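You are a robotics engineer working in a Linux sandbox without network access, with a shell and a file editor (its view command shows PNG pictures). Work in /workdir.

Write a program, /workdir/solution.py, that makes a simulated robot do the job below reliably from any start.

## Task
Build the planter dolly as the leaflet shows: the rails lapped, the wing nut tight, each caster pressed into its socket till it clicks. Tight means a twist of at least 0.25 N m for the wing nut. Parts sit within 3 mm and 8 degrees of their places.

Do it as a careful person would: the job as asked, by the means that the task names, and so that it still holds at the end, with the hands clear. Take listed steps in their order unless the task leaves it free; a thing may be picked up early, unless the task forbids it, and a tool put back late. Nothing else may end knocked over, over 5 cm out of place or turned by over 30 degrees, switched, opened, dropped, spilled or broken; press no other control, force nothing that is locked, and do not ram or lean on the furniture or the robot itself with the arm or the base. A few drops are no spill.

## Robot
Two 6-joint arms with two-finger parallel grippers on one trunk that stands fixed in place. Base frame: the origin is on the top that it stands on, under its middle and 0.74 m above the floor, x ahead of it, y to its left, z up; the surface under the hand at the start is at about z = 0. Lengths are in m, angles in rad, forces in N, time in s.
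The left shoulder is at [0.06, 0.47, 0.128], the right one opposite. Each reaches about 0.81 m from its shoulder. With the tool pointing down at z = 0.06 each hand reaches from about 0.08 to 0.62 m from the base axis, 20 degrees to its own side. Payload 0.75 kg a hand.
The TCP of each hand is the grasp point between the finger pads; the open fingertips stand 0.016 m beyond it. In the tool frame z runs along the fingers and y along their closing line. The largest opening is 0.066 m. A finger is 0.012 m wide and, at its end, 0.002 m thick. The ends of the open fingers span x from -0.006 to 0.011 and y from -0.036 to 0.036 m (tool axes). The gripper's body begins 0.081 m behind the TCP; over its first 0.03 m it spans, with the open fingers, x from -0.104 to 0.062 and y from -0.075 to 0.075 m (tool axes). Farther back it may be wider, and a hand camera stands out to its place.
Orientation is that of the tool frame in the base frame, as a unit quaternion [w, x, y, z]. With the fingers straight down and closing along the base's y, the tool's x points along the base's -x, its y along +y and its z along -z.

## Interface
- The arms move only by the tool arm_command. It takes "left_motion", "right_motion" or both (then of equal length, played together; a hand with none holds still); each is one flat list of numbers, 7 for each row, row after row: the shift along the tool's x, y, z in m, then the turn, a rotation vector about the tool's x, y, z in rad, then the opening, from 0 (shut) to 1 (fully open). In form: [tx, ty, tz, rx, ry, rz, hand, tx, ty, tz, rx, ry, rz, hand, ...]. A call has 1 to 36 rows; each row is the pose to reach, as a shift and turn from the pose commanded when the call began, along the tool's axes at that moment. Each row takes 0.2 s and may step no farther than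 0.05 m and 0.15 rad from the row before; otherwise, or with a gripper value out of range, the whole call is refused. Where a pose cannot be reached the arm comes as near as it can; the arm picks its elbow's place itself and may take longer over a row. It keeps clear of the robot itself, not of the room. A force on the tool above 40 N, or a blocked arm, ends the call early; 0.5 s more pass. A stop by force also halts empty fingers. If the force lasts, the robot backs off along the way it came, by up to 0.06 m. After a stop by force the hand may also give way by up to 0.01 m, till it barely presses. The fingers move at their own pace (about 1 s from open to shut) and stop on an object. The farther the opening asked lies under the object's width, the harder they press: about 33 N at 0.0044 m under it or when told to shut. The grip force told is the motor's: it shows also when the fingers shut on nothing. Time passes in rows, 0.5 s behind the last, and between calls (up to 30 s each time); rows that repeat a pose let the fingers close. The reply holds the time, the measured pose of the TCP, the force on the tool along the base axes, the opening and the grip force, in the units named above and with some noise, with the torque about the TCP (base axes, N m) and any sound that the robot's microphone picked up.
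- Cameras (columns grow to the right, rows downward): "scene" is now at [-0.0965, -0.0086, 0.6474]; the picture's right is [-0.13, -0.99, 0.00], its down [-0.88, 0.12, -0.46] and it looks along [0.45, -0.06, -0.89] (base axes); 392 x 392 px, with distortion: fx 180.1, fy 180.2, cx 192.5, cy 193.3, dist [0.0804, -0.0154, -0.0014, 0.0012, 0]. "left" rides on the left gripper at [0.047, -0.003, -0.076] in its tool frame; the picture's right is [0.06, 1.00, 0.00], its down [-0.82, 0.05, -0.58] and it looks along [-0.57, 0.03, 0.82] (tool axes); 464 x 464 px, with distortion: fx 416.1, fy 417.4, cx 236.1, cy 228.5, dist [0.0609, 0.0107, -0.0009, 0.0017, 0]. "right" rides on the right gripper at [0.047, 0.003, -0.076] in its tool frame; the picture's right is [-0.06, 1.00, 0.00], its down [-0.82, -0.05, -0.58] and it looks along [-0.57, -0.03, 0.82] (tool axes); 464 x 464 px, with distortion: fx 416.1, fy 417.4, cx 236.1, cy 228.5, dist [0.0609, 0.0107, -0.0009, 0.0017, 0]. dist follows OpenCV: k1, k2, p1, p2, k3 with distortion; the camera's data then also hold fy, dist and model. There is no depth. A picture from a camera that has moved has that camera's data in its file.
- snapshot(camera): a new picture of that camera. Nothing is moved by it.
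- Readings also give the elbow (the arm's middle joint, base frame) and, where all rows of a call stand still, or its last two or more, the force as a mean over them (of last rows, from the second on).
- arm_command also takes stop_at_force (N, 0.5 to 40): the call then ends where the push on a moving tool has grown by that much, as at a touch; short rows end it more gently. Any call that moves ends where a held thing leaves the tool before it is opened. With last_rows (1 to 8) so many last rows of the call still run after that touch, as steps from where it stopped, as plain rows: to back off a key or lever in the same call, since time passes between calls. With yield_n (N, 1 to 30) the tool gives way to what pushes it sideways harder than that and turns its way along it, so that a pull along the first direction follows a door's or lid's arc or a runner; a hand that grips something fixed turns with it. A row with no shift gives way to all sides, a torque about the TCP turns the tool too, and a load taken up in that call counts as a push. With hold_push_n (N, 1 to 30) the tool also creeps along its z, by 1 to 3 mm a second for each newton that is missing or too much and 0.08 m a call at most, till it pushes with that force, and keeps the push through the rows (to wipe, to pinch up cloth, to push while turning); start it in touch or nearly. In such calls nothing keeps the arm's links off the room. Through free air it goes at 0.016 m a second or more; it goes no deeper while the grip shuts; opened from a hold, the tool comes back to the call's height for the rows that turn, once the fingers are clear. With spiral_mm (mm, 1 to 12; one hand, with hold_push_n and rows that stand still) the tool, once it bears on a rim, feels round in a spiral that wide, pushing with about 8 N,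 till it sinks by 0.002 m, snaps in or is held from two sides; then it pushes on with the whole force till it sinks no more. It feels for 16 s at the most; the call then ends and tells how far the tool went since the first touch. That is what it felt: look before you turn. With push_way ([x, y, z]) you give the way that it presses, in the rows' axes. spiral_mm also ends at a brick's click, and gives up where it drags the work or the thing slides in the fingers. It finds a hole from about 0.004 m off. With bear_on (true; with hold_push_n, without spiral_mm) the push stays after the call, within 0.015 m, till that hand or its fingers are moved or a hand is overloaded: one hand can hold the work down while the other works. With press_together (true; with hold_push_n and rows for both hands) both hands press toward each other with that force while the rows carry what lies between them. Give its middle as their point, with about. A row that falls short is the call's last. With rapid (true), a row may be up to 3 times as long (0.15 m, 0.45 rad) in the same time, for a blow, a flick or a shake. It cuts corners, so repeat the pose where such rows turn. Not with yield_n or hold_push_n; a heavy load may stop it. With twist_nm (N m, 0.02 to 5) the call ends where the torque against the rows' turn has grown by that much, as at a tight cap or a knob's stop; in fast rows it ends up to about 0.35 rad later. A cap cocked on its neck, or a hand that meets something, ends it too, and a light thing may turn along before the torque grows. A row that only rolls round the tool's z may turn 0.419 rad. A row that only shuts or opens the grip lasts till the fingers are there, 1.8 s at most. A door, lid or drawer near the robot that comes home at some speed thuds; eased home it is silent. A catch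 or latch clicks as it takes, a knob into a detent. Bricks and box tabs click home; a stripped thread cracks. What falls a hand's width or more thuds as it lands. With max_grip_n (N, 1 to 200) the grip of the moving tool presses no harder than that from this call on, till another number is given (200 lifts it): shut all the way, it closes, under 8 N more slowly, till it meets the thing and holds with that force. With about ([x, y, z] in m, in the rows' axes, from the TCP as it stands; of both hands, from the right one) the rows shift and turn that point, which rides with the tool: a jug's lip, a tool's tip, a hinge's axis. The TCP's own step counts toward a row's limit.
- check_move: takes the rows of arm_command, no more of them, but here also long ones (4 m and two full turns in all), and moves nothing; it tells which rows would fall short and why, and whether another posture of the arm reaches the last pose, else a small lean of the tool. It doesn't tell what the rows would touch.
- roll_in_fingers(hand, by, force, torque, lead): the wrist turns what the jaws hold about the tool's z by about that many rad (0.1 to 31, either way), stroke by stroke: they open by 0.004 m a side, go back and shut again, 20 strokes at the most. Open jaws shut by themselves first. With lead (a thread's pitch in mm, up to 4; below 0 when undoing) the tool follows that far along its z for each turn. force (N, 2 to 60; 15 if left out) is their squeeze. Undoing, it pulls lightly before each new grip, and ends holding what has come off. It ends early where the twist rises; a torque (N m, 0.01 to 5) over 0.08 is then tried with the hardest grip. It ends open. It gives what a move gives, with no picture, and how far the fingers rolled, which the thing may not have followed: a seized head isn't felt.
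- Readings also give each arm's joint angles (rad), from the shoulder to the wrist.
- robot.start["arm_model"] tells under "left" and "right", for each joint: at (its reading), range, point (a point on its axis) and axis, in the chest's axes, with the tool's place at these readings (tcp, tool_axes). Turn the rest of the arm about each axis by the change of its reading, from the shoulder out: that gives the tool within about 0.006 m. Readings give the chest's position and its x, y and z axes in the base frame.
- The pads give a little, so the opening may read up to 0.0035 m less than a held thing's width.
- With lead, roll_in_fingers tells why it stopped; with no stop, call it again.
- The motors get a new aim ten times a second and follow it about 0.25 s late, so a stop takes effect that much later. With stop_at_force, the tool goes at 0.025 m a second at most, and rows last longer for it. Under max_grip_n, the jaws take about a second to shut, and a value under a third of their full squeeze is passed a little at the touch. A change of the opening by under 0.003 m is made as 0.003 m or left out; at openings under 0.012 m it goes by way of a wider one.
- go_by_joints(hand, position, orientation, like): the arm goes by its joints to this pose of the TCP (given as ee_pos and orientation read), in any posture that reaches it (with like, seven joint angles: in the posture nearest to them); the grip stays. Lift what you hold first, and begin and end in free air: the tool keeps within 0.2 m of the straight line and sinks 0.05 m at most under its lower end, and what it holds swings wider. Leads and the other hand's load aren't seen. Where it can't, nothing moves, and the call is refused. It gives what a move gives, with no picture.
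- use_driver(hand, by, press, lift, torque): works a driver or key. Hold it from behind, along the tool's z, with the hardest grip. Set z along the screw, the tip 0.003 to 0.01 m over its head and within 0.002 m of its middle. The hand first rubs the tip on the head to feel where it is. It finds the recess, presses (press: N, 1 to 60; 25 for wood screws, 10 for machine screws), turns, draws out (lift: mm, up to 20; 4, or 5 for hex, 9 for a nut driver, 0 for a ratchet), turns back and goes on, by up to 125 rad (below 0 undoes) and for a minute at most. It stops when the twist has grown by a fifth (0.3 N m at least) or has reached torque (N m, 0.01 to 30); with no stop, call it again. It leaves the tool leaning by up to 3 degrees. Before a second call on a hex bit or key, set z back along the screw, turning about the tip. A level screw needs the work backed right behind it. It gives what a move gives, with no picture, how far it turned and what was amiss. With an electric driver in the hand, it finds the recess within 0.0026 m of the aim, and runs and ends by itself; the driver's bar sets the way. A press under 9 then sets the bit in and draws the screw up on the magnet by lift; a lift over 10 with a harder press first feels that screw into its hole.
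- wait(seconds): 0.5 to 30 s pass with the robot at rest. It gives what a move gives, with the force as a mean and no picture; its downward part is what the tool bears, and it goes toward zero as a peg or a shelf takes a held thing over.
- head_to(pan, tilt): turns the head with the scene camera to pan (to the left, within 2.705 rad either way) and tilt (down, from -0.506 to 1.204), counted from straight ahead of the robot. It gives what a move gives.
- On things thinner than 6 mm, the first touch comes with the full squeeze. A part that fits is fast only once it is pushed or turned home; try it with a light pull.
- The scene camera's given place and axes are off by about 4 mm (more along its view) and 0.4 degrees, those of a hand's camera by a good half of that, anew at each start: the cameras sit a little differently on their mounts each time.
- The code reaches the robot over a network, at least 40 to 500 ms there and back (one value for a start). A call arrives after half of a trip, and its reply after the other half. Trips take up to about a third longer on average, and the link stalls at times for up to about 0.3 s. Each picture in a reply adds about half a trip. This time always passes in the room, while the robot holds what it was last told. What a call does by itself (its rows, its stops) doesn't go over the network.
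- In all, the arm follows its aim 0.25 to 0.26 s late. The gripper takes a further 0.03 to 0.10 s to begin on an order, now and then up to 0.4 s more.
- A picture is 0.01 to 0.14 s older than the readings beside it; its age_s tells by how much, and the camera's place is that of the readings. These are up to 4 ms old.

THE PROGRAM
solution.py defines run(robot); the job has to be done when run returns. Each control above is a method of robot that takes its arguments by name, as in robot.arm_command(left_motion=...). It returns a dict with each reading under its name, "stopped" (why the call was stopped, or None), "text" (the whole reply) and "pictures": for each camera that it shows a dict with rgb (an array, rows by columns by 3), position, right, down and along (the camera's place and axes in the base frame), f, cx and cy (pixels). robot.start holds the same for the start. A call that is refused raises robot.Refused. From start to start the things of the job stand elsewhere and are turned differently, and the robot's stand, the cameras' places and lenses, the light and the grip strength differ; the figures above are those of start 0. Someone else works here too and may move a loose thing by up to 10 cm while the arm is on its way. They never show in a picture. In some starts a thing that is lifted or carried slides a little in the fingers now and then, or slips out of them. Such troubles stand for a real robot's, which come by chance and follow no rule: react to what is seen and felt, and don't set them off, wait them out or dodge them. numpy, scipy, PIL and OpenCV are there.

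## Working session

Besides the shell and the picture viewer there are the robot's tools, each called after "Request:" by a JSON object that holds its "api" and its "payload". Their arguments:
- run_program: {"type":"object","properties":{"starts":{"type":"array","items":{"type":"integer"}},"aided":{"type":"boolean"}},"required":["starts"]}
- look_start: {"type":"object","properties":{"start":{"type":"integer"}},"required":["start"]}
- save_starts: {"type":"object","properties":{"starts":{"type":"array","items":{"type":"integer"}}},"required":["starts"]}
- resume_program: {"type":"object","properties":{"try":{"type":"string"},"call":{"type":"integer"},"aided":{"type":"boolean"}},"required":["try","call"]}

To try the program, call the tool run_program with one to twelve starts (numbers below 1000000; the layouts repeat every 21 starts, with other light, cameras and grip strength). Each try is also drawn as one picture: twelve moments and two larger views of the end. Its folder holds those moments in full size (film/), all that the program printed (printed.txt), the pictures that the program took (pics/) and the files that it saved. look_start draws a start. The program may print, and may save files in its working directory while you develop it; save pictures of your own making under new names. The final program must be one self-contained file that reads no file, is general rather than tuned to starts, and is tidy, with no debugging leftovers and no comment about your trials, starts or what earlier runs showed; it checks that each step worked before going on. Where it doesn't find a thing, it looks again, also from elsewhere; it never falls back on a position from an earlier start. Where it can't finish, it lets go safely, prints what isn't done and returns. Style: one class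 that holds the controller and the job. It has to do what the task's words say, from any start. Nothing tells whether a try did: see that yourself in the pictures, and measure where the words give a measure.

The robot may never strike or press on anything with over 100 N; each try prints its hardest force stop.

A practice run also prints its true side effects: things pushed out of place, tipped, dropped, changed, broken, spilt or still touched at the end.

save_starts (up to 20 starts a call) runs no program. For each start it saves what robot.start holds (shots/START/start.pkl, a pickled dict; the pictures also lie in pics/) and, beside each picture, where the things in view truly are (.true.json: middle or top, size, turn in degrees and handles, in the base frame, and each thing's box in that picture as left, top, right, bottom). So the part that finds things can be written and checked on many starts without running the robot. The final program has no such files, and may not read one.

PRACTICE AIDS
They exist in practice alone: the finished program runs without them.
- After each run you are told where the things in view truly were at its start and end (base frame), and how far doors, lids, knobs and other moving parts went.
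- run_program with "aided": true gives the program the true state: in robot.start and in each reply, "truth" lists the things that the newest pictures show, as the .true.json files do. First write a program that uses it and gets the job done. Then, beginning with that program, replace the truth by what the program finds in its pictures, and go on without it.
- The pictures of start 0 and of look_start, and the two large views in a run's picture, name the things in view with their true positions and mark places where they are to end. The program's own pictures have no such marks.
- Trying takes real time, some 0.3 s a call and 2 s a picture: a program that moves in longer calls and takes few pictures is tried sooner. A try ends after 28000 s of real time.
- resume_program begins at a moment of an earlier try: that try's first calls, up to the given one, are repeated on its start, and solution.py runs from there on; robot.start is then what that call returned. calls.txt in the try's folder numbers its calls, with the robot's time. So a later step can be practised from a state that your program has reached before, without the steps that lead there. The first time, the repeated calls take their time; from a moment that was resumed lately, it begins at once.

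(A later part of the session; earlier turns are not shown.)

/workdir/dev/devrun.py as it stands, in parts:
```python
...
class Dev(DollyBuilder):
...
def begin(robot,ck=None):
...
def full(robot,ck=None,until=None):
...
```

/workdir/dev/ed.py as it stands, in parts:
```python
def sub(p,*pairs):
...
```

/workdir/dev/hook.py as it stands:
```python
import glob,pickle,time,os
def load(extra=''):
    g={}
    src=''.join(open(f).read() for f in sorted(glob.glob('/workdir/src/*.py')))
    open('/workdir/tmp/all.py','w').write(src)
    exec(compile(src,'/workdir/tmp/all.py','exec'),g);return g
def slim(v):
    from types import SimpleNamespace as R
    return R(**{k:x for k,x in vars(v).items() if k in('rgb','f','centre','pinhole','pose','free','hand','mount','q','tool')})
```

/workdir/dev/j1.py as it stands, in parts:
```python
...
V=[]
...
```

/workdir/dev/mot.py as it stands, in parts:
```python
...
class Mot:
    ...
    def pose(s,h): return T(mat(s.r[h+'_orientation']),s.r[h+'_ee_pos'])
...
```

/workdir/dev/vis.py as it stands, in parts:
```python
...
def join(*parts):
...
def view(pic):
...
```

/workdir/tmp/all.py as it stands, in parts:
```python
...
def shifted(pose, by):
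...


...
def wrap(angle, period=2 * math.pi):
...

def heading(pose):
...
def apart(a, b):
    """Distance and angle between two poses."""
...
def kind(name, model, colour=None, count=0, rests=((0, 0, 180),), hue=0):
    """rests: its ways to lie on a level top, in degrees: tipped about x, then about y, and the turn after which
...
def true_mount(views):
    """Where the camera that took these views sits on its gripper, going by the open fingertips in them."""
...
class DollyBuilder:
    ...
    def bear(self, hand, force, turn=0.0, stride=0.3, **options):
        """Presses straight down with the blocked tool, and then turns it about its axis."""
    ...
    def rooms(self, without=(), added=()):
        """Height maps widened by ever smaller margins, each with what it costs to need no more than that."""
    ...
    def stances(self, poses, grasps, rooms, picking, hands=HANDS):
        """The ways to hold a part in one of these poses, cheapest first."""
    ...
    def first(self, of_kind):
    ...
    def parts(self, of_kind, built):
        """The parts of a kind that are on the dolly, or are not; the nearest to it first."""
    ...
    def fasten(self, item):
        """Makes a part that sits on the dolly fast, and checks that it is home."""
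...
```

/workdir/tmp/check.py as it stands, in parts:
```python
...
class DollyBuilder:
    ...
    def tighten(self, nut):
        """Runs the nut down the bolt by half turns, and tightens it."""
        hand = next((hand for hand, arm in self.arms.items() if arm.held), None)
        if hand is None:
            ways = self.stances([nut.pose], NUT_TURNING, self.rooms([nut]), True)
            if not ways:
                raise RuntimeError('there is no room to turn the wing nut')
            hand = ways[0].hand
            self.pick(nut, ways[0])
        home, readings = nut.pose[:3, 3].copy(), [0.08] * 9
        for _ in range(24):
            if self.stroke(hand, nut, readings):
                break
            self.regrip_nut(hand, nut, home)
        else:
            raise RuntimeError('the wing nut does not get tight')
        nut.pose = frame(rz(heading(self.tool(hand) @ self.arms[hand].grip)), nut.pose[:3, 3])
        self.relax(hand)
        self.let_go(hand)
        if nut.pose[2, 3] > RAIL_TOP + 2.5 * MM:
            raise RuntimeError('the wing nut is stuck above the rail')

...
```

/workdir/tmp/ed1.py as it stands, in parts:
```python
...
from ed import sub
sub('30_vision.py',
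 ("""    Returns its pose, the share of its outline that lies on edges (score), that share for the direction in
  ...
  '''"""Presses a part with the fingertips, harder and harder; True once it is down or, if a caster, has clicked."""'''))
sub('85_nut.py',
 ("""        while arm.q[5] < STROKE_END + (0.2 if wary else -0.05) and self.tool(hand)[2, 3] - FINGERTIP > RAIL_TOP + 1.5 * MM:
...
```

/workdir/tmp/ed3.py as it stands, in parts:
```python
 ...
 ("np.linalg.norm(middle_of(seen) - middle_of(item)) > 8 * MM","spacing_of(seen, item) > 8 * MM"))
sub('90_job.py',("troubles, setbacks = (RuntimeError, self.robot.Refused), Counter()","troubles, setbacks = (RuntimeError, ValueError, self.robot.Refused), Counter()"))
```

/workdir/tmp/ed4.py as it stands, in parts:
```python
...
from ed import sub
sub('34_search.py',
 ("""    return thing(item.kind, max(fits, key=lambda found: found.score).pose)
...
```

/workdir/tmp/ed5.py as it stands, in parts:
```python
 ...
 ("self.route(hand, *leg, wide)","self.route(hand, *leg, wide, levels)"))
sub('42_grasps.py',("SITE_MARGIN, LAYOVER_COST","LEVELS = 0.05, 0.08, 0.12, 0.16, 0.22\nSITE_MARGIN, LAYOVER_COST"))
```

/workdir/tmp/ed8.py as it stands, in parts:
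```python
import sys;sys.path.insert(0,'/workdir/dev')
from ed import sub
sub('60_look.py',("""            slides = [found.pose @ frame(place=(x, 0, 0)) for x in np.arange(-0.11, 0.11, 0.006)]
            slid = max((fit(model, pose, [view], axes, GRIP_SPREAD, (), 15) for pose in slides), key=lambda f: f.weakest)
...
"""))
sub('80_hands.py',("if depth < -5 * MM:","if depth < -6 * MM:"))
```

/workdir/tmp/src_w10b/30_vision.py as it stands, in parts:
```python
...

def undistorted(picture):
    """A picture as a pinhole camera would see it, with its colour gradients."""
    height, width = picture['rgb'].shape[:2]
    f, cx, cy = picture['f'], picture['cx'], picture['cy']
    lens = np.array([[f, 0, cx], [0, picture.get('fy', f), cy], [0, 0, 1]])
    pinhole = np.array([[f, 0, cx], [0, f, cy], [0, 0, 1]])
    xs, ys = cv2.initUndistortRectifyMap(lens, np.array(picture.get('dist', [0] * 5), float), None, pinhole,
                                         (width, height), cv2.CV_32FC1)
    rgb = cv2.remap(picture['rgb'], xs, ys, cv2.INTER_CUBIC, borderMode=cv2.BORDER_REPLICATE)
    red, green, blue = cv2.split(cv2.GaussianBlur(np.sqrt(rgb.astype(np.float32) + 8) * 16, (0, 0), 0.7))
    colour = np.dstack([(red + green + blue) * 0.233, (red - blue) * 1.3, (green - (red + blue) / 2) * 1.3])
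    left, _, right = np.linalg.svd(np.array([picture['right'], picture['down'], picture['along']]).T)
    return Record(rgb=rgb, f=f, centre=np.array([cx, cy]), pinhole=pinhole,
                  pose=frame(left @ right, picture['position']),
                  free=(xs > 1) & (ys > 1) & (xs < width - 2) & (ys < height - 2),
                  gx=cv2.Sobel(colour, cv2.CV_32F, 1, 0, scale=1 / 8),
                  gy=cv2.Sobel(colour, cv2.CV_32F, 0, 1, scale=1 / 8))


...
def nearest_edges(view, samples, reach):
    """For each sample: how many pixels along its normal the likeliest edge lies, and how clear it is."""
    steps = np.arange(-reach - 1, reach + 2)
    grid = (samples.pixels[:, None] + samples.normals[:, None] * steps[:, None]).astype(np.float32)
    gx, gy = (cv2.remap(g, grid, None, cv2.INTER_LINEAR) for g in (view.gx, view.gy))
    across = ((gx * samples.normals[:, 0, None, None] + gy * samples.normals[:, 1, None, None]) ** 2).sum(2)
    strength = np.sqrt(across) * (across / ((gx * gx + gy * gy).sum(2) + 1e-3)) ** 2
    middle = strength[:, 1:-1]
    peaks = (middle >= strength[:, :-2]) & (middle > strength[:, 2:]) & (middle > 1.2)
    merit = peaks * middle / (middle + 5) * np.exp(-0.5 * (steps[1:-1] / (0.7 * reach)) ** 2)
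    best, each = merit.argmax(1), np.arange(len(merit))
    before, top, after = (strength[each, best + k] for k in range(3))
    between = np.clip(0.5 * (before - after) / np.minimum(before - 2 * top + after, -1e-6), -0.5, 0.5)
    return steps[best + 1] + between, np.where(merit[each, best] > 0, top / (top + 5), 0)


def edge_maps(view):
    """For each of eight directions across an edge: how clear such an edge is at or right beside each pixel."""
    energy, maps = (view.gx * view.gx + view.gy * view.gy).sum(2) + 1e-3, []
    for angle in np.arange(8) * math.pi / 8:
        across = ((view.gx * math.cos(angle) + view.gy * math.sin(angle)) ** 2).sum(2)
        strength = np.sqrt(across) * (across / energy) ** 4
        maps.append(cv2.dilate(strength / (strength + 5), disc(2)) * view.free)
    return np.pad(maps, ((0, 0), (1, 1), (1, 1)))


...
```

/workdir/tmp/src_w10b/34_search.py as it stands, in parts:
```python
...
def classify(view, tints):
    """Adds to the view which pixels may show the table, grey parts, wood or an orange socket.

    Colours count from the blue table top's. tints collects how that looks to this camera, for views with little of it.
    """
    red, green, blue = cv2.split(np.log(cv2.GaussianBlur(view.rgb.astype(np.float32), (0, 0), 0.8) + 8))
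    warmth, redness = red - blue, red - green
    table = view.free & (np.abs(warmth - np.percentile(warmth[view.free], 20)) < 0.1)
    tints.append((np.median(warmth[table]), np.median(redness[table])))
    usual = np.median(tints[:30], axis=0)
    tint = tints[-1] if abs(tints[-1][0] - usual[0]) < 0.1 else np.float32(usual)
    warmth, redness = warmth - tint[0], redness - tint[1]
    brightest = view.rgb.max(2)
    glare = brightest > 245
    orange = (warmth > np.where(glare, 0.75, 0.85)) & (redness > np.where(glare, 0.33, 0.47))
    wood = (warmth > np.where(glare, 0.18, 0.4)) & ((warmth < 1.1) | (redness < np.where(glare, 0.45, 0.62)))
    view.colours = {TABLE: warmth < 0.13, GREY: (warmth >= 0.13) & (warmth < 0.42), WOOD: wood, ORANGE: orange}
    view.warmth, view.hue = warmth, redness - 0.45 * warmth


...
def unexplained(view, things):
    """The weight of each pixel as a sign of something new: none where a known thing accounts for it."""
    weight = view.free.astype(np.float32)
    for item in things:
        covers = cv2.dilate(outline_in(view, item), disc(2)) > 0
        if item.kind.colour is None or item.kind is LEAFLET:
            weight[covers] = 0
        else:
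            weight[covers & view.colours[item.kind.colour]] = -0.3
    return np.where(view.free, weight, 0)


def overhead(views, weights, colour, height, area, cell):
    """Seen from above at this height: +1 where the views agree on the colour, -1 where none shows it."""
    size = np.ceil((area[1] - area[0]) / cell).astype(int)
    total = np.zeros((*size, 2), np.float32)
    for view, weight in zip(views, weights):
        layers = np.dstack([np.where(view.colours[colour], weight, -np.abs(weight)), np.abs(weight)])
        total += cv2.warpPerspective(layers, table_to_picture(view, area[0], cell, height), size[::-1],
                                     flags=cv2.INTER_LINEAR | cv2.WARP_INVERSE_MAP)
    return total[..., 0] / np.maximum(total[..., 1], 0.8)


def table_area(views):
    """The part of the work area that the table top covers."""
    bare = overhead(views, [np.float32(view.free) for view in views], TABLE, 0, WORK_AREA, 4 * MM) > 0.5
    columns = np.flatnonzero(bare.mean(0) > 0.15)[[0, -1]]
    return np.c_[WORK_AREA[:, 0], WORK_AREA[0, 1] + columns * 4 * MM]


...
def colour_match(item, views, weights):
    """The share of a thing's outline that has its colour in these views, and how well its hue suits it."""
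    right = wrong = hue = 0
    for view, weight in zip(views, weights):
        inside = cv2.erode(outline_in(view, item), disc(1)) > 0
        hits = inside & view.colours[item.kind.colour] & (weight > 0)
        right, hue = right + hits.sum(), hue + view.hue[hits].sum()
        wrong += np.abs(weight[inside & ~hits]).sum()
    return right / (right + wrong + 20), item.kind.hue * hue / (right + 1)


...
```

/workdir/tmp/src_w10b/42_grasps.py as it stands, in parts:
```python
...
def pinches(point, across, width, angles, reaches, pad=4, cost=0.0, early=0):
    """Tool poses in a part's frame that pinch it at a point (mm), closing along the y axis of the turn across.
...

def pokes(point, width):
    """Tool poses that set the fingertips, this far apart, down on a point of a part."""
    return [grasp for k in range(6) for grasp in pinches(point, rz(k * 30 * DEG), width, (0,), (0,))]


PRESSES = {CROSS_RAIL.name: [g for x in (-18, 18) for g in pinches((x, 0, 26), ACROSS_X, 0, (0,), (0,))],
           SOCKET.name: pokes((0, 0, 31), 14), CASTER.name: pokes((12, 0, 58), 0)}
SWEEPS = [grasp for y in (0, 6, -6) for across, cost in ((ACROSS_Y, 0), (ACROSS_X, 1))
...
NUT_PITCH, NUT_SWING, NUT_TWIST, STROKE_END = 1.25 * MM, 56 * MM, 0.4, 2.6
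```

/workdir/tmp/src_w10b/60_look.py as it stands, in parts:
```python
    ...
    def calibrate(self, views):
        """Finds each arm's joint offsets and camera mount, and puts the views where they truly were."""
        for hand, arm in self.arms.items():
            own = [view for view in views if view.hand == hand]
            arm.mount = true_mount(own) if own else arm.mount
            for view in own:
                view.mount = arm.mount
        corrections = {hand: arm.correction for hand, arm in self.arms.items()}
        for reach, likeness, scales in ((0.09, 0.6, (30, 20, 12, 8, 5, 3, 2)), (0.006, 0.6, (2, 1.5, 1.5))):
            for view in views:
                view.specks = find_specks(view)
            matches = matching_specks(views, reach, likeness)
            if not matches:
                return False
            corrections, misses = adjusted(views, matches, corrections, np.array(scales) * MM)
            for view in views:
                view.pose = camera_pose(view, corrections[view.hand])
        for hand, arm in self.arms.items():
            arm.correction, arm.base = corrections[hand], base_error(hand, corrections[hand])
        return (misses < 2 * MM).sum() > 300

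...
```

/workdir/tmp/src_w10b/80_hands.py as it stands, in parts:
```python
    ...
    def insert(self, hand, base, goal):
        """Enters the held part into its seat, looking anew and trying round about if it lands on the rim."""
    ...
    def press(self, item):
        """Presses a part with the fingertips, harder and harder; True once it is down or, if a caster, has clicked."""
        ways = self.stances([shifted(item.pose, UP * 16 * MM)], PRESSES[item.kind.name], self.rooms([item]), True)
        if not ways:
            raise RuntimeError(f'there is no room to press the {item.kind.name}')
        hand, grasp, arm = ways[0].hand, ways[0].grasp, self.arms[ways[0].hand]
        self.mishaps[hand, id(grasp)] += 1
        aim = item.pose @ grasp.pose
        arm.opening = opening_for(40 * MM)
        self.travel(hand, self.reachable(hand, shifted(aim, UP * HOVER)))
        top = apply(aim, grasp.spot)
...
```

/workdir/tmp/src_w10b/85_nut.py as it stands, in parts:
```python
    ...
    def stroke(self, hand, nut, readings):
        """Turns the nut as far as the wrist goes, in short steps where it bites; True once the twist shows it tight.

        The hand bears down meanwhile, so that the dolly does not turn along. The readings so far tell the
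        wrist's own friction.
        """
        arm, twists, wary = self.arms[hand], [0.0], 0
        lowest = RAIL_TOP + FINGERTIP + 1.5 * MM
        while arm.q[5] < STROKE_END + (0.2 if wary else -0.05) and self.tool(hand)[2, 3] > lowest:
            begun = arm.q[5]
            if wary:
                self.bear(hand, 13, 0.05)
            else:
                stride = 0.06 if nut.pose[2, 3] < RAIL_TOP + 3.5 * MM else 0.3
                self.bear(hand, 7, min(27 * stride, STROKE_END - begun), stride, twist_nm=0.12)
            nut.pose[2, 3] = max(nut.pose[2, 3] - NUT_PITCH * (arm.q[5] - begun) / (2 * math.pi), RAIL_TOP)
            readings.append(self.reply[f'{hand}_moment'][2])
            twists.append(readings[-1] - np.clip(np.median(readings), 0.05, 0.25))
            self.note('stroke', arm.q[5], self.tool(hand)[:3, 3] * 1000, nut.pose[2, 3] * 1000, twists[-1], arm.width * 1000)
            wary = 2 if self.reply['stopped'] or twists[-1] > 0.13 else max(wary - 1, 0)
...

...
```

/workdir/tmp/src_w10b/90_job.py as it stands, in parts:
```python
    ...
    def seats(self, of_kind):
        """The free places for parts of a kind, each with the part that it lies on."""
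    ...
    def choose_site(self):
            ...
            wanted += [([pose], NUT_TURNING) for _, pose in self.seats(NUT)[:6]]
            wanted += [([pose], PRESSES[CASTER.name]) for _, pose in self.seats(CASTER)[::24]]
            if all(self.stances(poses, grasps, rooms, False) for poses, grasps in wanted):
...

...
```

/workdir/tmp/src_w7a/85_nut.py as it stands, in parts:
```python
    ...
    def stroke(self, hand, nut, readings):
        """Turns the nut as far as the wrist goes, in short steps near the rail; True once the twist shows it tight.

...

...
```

```bash
cd /workdir; cat > tmp/e1.py <<'E'
import sys;sys.path.insert(0,'/workdir/dev')
from ed import sub
sub('42_grasps.py',('''def pokes(point, width):
    """Tool poses that set the fingertips, this far apart, down on a point of a part."""
    return [grasp for k in range(6) for grasp in pinches(point, rz(k * 30 * DEG), width, (0,), (0,))]
''','''def pokes(point, width, lean):
    """Tool poses that set the fingertips, this far apart, down on a point of a part: upright, or with this lean."""
    return [grasp for tilt, count, cost in ((np.eye(3), 6, 0), (lean, 12, 2)) for k in range(count)
            for grasp in pinches(point, rz(k * 30 * DEG) @ tilt, width, (0,), (0,), cost=cost)]
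'''),('SOCKET.name: pokes((0, 0, 31), 14), CASTER.name: pokes((12, 0, 58), 0)}','SOCKET.name: pokes((0, 0, 31), 14, ry(12 * DEG)), CASTER.name: pokes((12, 0, 58), 0, rx(18 * DEG))}'))
sub('80_hands.py',("PRESSES[item.kind.name], self.rooms([item]), True)","PRESSES[item.kind.name], self.rooms([item]), False)"))
sub('90_job.py',("wanted += [([pose], PRESSES[CASTER.name]) for _, pose in self.seats(CASTER)[::24]]","wanted += [([shifted(pose, UP * 16 * MM)], PRESSES[CASTER.name]) for _, pose in self.seats(CASTER)[::12]]"))
sub('85_nut.py',('''            else:
                stride = 0.06 if nut.pose[2, 3] < RAIL_TOP + 3.5 * MM else 0.3
                self.bear(hand, 7, min(27 * stride, STROKE_END - begun), stride, twist_nm=0.12)
''','''            elif nut.pose[2, 3] < RAIL_TOP + 2.2 * MM:
                self.bear(hand, 7, 0.15, 0.08)
            else:
                self.bear(hand, 7, STROKE_END - begun, twist_nm=0.12)
'''),('''in short steps where it bites; True once''','''in short steps near the rail; True once'''))
sub('30_vision.py',('''def undistorted(picture):''','''GRADIENT_UNIT = np.float32(1 / 64)


def undistorted(picture):'''),
('''gx=cv2.Sobel(colour, cv2.CV_32F, 1, 0, scale=1 / 8),
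                  gy=cv2.Sobel(colour, cv2.CV_32F, 0, 1, scale=1 / 8))''','''gx=np.int16(cv2.Sobel(colour, cv2.CV_32F, 1, 0, scale=1 / 8) / GRADIENT_UNIT),
                  gy=np.int16(cv2.Sobel(colour, cv2.CV_32F, 0, 1, scale=1 / 8) / GRADIENT_UNIT))'''),
("gx, gy = (cv2.remap(g, grid, None, cv2.INTER_LINEAR) for g","gx, gy = (cv2.remap(g, grid, None, cv2.INTER_LINEAR) * GRADIENT_UNIT for g"),
('''    energy, maps = (view.gx * view.gx + view.gy * view.gy).sum(2) + 1e-3, []''','''    gx, gy = view.gx * GRADIENT_UNIT, view.gy * GRADIENT_UNIT
    energy, maps = (gx * gx + gy * gy).sum(2) + 1e-3, []'''),
("across = ((view.gx * math.cos(angle) + view.gy * math.sin(angle)) ** 2).sum(2)","across = ((gx * math.cos(angle) + gy * math.sin(angle)) ** 2).sum(2)"))
sub('34_search.py',("view.warmth, view.hue = warmth, redness - 0.45 * warmth","view.warmth, view.hue = np.float16(warmth), np.float16(redness - 0.45 * warmth)"),
("hue + view.hue[hits].sum()","hue + view.hue[hits].sum(dtype=float)"),
("weight = view.free.astype(np.float32)","weight = view.free.astype(np.float16)"),
("wrong += np.abs(weight[inside & ~hits]).sum()","wrong += np.abs(weight[inside & ~hits]).sum(dtype=float)"),
("for view, weight in zip(views, weights):\n        layers","for view, weight in zip(views, map(np.float32, weights)):\n        layers"),
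("[np.float32(view.free) for view in views]","[view.free for view in views]"))
sub('60_look.py',("true_mount(own) if own","true_mount(own[:11]) if own"))
E
python3 tmp/e1.py; cd dev; python3 j1.py 053_start31
```

```text
base (99.83984375, 163.0234375)
22 (230.34765625, 230.1953125)
True 2.187282085418701 (240.3515625, 262.52734375)
1 2.4933829307556152 (249.125, 262.52734375)
6 6.378341913223267 (253.33203125, 262.52734375)
9 9.131473541259766 (239.234375, 268.45703125)
13 17.14380717277527 (239.23828125, 268.48046875)
14 20.272454500198364 (239.23828125, 268.48046875)
[('lea', [709, -20, 132]), ('bol', [382, 36, 20]), ('cas', [321, -254, 18]), ('cro', [411, 311, 13]), ('soc', [281, 326, 13]), ('cas', [216, -214, 18]), ('soc', [184, 105, 16]), ('soc', [161, 222, 16]), ('soc', [218, 376, 16]), ('cas', [290, -109, 14]), ('cas', [524, -279, 14]), ('cas', [112, 32, 14]), ('cas', [428, -109, 14]), ('win', [196, 320, 9])]
44 (359.46484375, 359.15625)
True 6.254130840301514 (375.08203125, 391.15234375)
1 6.833489418029785 (383.73828125, 391.15234375)
6 11.323766231536865 (387.87890625, 391.15234375)
10 15.500295639038086 (373.59375, 402.5)
14 24.778037786483765 (376.05859375, 404.92578125)
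15 28.762839794158936 (373.59375, 404.92578125)
[('lea', [709, -16, 133]), ('cas', [322, -254, 18]), ('cas', [216, -214, 18]), ('bol', [382, 37, 20]), ('soc', [281, 326, 14]), ('cro', [411, 312, 14]), ('soc', [89, 214, 15]), ('soc', [184, 106, 16]), ('soc', [161, 223, 15]), ('soc', [218, 376, 16]), ('cas', [429, -108, 14]), ('cas', [291, -108, 14]), ('cas', [112, 33, 14]), ('cas', [524, -277, 13]), ('win', [196, 321, 9])]
```

```bash
cd /workdir; cat > solution.py <<'E'
import sys; sys.path.insert(0,'/workdir/dev')
from devrun import *
def run(robot):
    b=begin(robot,'053_start24/ck649.pkl');b.quiet=('settle','feed')
    item=[i for i in b.parts(CASTER,True) if not i.done][0]
    ways=b.stances([shifted(item.pose, UP * 16 * MM)], PRESSES[item.kind.name], b.rooms([item]), False)
    print([(w.hand,round(w.cost,1),round(w.grasp.pose[2,2],2)) for w in ways[:12]])
    b.fasten(item);print(item.done)
E
ls runs/053_start24/ck* | tr '\n' ' '; grep CK runs/053_start29/detail.txt | head; grep -n 'insert wing' runs/053_start2[49]/detail.txt
```

```text
runs/053_start24/ck1065.pkl runs/053_start24/ck108.pkl runs/053_start24/ck1134.pkl runs/053_start24/ck143.pkl runs/053_start24/ck160.pkl runs/053_start24/ck202.pkl runs/053_start24/ck315.pkl runs/053_start24/ck389.pkl runs/053_start24/ck421.pkl runs/053_start24/ck455.pkl runs/053_start24/ck485.pkl runs/053_start24/ck532.pkl runs/053_start24/ck580.pkl runs/053_start24/ck597.pkl runs/053_start24/ck649.pkl runs/053_start24/ck71.pkl runs/053_start24/ck720.pkl runs/053_start24/ck789.pkl runs/053_start24/ck858.pkl runs/053_start24/ck927.pkl runs/053_start24/ck996.pkl #71 CK  t=145
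#91 CK  t=202
#121 CK  t=255
#139 CK  t=286
#199 CK  t=383
#317 CK  t=718
#393 CK  t=878
#438 CK  t=965
#496 CK  t=1042
#552 CK  t=1129
runs/053_start24/detail.txt:82:#202 insert wing nut 0 0 6.562 -0.010
runs/053_start29/detail.txt:80:#199 insert wing nut 0 0 6.311 -0.098
```

Request:
{"api": "resume_program", "payload": {"try": "runs/053_start24", "call": 649}}

```text
start 24: the program ran to its end; ended at 1180 s after 20 calls; force stops 0; side effects: none; picture: runs/055_start24/film.png
truly, at the start (base frame, m): bolt rail middle [0.409, -0.06, 0.02], turned 94.0 degrees; cross rail middle [0.438, 0.341, 0.013], turned -63.0 degrees; caster socket middle [0.238, 0.112, 0.016], turned -60.0 degrees; caster socket middle [0.179, 0.005, 0.016], turned 16.0 degrees; caster socket middle [0.2, 0.346, 0.016], turned 47.0 degrees; caster socket middle [0.495, 0.081, 0.016], turned -178.0 degrees; wing nut middle [0.094, 0.211, 0.009], turned 108.0 degrees; stem caster middle [0.232, -0.332, 0.013], turned 143.0 degrees; stem caster middle [0.158, -0.34, 0.013], turned -120.0 degrees; stem caster middle [0.271, -0.047, 0.013], turned -61.0 degrees; stem caster middle [0.319, -0.365, 0.013], turned 56.0 degrees; caster block middle [0.32, -0.255, 0.018], turned -90.0 degrees; caster block middle [0.215, -0.215, 0.018], turned -90.0 degrees; socket block middle [0.28, 0.325, 0.013], turned -90.0 degrees; leaflet middle [0.669, -0.086, 0.133], turned -92.0 degrees
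truly, at the end (base frame, m): bolt rail middle [0.267, 0.001, 0.02], turned 89.0 degrees; cross rail middle [0.267, 0.001, 0.013], turned -180.0 degrees; caster socket middle [0.392, 0.001, 0.023], turned 18.0 degrees; caster socket middle [0.142, 0.0, 0.023], turned -2.0 degrees; caster socket middle [0.269, 0.126, 0.023], turned -146.0 degrees; wing nut middle [0.267, 0.001, 0.038], turned 5.0 degrees; stem caster middle [0.268, -0.114, 0.054], turned 73.0 degrees; stem caster middle [0.389, 0.011, 0.054], turned 104.0 degrees; stem caster middle [0.464, -0.33, 0.013], turned -150.0 degrees; stem caster middle [0.319, -0.365, 0.013], turned 56.0 degrees; leaflet middle [0.669, -0.086, 0.133], turned -92.0 degrees; caster block middle [0.32, -0.255, 0.018], turned -90.0 degrees; caster block middle [0.207, -0.216, 0.018], turned -84.0 degrees; socket block middle [0.28, 0.325, 0.013], turned -90.0 degrees
[('left', np.float64(1.3), np.float64(-0.95)), ('left', np.float64(1.3), np.float64(-0.95)), ('left', np.float64(1.3), np.float64(-0.95)), ('left', np.float64(1.3), np.float64(-0.95)), ('right', np.float64(1.3), np.float64(-0.95)), ('right', np.float64(1.4), np.float64(-0.95)), ('right', np.float64(1.4), np.float64(-0.95)), ('right', np.float64(1.4), np.float64(-0.95)), ('left', np.float64(1.4), np.float64(-0.95)), ('left', np.float64(1.4), np.float64(-0.95)), ('right', np.float64(1.6), np.float64(-0.95)), ('left', np.float64(1.6), np.float64(-0.95))]
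#653 sighted caster score 0.46/0.42 0.994 [[1.2 3.2 1.8] mm [-0.2 -0.1 -0.3] deg]
#668 press 10 [-1.53  2.41  0.24] [-2.2  3.7 14.3] True False
True
```

```bash
cd /workdir; ls runs | tail -4; grep -n "0.15, 0.08" src/85_nut.py; grep -n "def pokes" -A4 src/42_grasps.py; cat > solution.py <<'E'
import sys; sys.path.insert(0,'/workdir/dev')
from devrun import *
def run(robot):
    b=begin(robot,'053_start35/ck218.pkl');b.quiet=('settle','feed','sighted','shut','stroke')
    before=b.first(BOLT_RAIL).pose.copy()
    b.fasten(b.first(NUT));print('turn',wrap(heading(b.first(BOLT_RAIL).pose)-heading(before))/DEG,apart(before,b.first(BOLT_RAIL).pose)[0])
    print(''.join([l for l in open('detail.txt') if 'stroke' in l][-14:]))
E
```

```text
053_start34
053_start35
053_start36
055_start24
40:                self.bear(hand, 7, 0.15, 0.08)
65:def pokes(point, width, lean):
66-    """Tool poses that set the fingertips, this far apart, down on a point of a part: upright, or with this lean."""
67-    return [grasp for tilt, count, cost in ((np.eye(3), 6, 0), (lean, 12, 2)) for k in range(count)
68-            for grasp in pinches(point, rz(k * 30 * DEG) @ tilt, width, (0,), (0,), cost=cost)]
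69-
```

Request:
{"api": "resume_program", "payload": {"try": "runs/053_start35", "call": 218}}

```text
start 35: the program ran to its end; ended at 778 s after 190 calls; force stops 0; side effects: none; picture: runs/056_start35/film.png
truly, at the start (base frame, m): bolt rail middle [0.437, -0.019, 0.02], turned 88.0 degrees; cross rail middle [0.202, 0.132, 0.013], turned -94.0 degrees; caster socket middle [0.134, 0.317, 0.016], turned -100.0 degrees; caster socket middle [0.373, 0.022, 0.016], turned 157.0 degrees; caster socket middle [0.281, -0.084, 0.016], turned -22.0 degrees; caster socket middle [0.383, 0.26, 0.016], turned -70.0 degrees; wing nut middle [0.095, 0.053, 0.009], turned 133.0 degrees; stem caster middle [0.132, -0.149, 0.013], turned 7.0 degrees; stem caster middle [0.447, -0.305, 0.013], turned -160.0 degrees; stem caster middle [0.056, -0.279, 0.013], turned 82.0 degrees; stem caster middle [0.456, -0.424, 0.013], turned 58.0 degrees; socket block middle [0.28, 0.175, 0.013], turned -90.0 degrees; caster block middle [0.32, -0.405, 0.018], turned -90.0 degrees; caster block middle [0.215, -0.365, 0.018], turned -90.0 degrees; leaflet middle [0.679, -0.067, 0.133], turned -89.0 degrees
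truly, at the end (base frame, m): bolt rail middle [0.303, -0.026, 0.02], turned 52.0 degrees; cross rail middle [0.303, -0.026, 0.013], turned -37.0 degrees; caster socket middle [0.134, 0.317, 0.016], turned -100.0 degrees; caster socket middle [0.337, -0.15, 0.016], turned -143.0 degrees; caster socket middle [0.306, -0.21, 0.016], turned -113.0 degrees; caster socket middle [0.383, 0.26, 0.016], turned -70.0 degrees; wing nut middle [0.303, -0.026, 0.038], turned 67.0 degrees; stem caster middle [0.132, -0.149, 0.013], turned 7.0 degrees; stem caster middle [0.447, -0.305, 0.013], turned -160.0 degrees; stem caster middle [0.056, -0.279, 0.013], turned 82.0 degrees; stem caster middle [0.456, -0.424, 0.013], turned 58.0 degrees; socket block middle [0.28, 0.175, 0.013], turned -90.0 degrees; leaflet middle [0.679, -0.067, 0.133], turned -89.0 degrees; caster block middle [0.215, -0.365, 0.018], turned -90.0 degrees; caster block middle [0.32, -0.405, 0.018], turned -90.0 degrees
turn -1.8457749216862687 0.005117569046167575
#384 stroke -0.264 [304.35 -25.4   46.38] 26.272 0.020 16.700
#385 stroke -0.113 [304.44 -25.4   46.17] 26.242 0.030 16.700
#386 stroke 0.033 [304.54 -25.5   45.88] 26.213 -0.010 16.700
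#387 stroke 0.186 [304.64 -25.5   45.59] 26.183 0.020 16.700
#388 stroke 0.336 [304.44 -25.4   45.28] 26.153 0.050 16.700
#389 stroke 0.483 [304.45 -25.4   44.89] 26.124 0.020 16.700
#390 stroke 0.637 [304.94 -25.3   44.58] 26.093 -0.070 16.400
#391 stroke 0.789 [304.94 -25.2   44.49] 26.063 -0.010 16.400
#392 stroke 0.937 [305.04 -25.3   44.48] 26.034 0.040 16.400
#393 stroke 1.079 [305.04 -25.3   44.37] 26.005 0.120 16.400
#394 stroke 1.219 [304.93 -25.4   44.36] 26.000 0.220 16.400
#395 stroke 1.260 [304.83 -25.5   44.15] 26.000 0.280 16.400
#396 stroke 1.315 [304.74 -25.4   44.17] 26.000 0.410 16.600
#397 stroke 1.362 [304.74 -25.5   44.17] 26.000 0.420 16.600
```

```bash
cd /workdir; grep -E 'stroke|shut' runs/056_start35/detail.txt | awk '{if($2=="shut")printf("\n%s shut: ",$1); else {gsub(/[\[\]]/," ");printf("%.1f/%.1f/%.2f ",$3,$6,$8)}}' | cut -c1-420
```

```text
2.6/54.5/0.00 
#228 shut: 2.6/55.1/0.01 
#236 shut: 2.6/53.2/-0.03 
#246 shut: 2.6/51.2/0.00 
#254 shut: 2.6/53.3/0.01 
#262 shut: 2.6/53.9/-0.03 
#271 shut: 2.6/50.6/-0.04 
#279 shut: 2.6/51.3/0.00 
#286 shut: 2.6/50.4/-0.02 
#293 shut: -0.4/50.7/0.00 -0.3/50.6/-0.03 -0.1/50.5/-0.03 0.0/50.4/0.00 0.2/50.3/-0.01 0.3/50.3/-0.01 0.5/50.1/-0.06 0.6/50.0/-0.02 0.8/50.0/-0.02 0.9/50.1/-0.03 1.1/50.0/-0.05 1.2/49.8/-0.02 1.4/49.3/0.00 1.5/48.9/-0.01 1.7/48.0/0.00 1.8/47.7/0.01 2.0/47.6/0.01 2.1/47.5/-0.01 2.3/47.7/-0.02 2.4/47.6/-0.02 2.6/47.5/-0.02 
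#322 shut: -0.4/49.0/-0.04 -0.3/48.9/0.00 -0.1/48.8/0.01 0.0/48.8/-0.01 0.2/48.7/-0.01 0.3/48.7/-0.04 0.5/48.6/-0.02 0.6/48.6/-0.03 0.8/48.3/-0.01 0.9/48.3/0.00 1.1/48.2/-0.05 1.2/48.2/-0.02 1.4/48.2/-0.01 1.5/48.1/0.01 1.7/48.1/0.01 1.8/48.0/-0.01 2.0/47.9/0.01 2.1/47.9/0.00 2.3/47.8/0.03 2.4/47.7/0.01 2.6/47.7/-0.03 
#349 shut: -0.7/49.0/-0.01 -0.6/49.0/0.02 -0.4/48.9/-0.03 -0.3/48.8/-0.02 -0.1/48.8/0.00 0.0/48.7/0.03 0.2/48.9/-0.02 0.3/48.9/-0.01 0.5/48.8/0.01 0.6/48.7/-0.06 0.8/48.7/-0.02 0.9/48.6/-0.03 1.1/48.6/0.00 1.2/48.5/0.00 1.4/48.5/-0.01 1.5/48.5/0.01 1.7/48.5/0.00 1.8/48.5/0.04 2.0/48.4/-0.03 2.1/48.5/0.00 2.3/48.5/0.02 2.4/48.4/-0.02 2.6/48.4/-0.01 
#382 shut: -0.4/46.4/-0.06 -0.3/46.4/0.02 -0.1/46.2/0.03 0.0/45.9/-0.01 0.2/45.6/0.02 0.3/45.3/0.05 0.5/44.9/0.02 0.6/44.6/-0.07 0.8/44.5/-0.01 0.9/44.5/0.04 1.1/44.4/0.12 1.2/44.4/0.22 1.3/44.1/0.28 1.3/44.2/0.41 1.4/44.2/0.42 
```

```bash
cd /workdir; sed -i 's/for _ in range(24):\n            if self.stroke/X/' src/85_nut.py; python3 - <<'E'
import sys;sys.path.insert(0,'/workdir/dev')
from ed import sub
sub('85_nut.py',("for _ in range(24):","for _ in range(30):"))
E
python3 dev/build.py tmp/check.py; cat > solution.py <<'E'
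import sys; sys.path.insert(0,'/workdir/dev')
from devrun import *
def run(robot):
    Dev.quiet+=('wiggle',);full(robot)
E
cp solution.py tmp/devwrap.py; rm -rf tmp/src_w11a; cp -r src tmp/src_w11a; df -h /workdir | tail -1
```

```text
2063 lines; 110315 bytes; long: []
/dev/vda        252G  8.4G   73G  11% /
```

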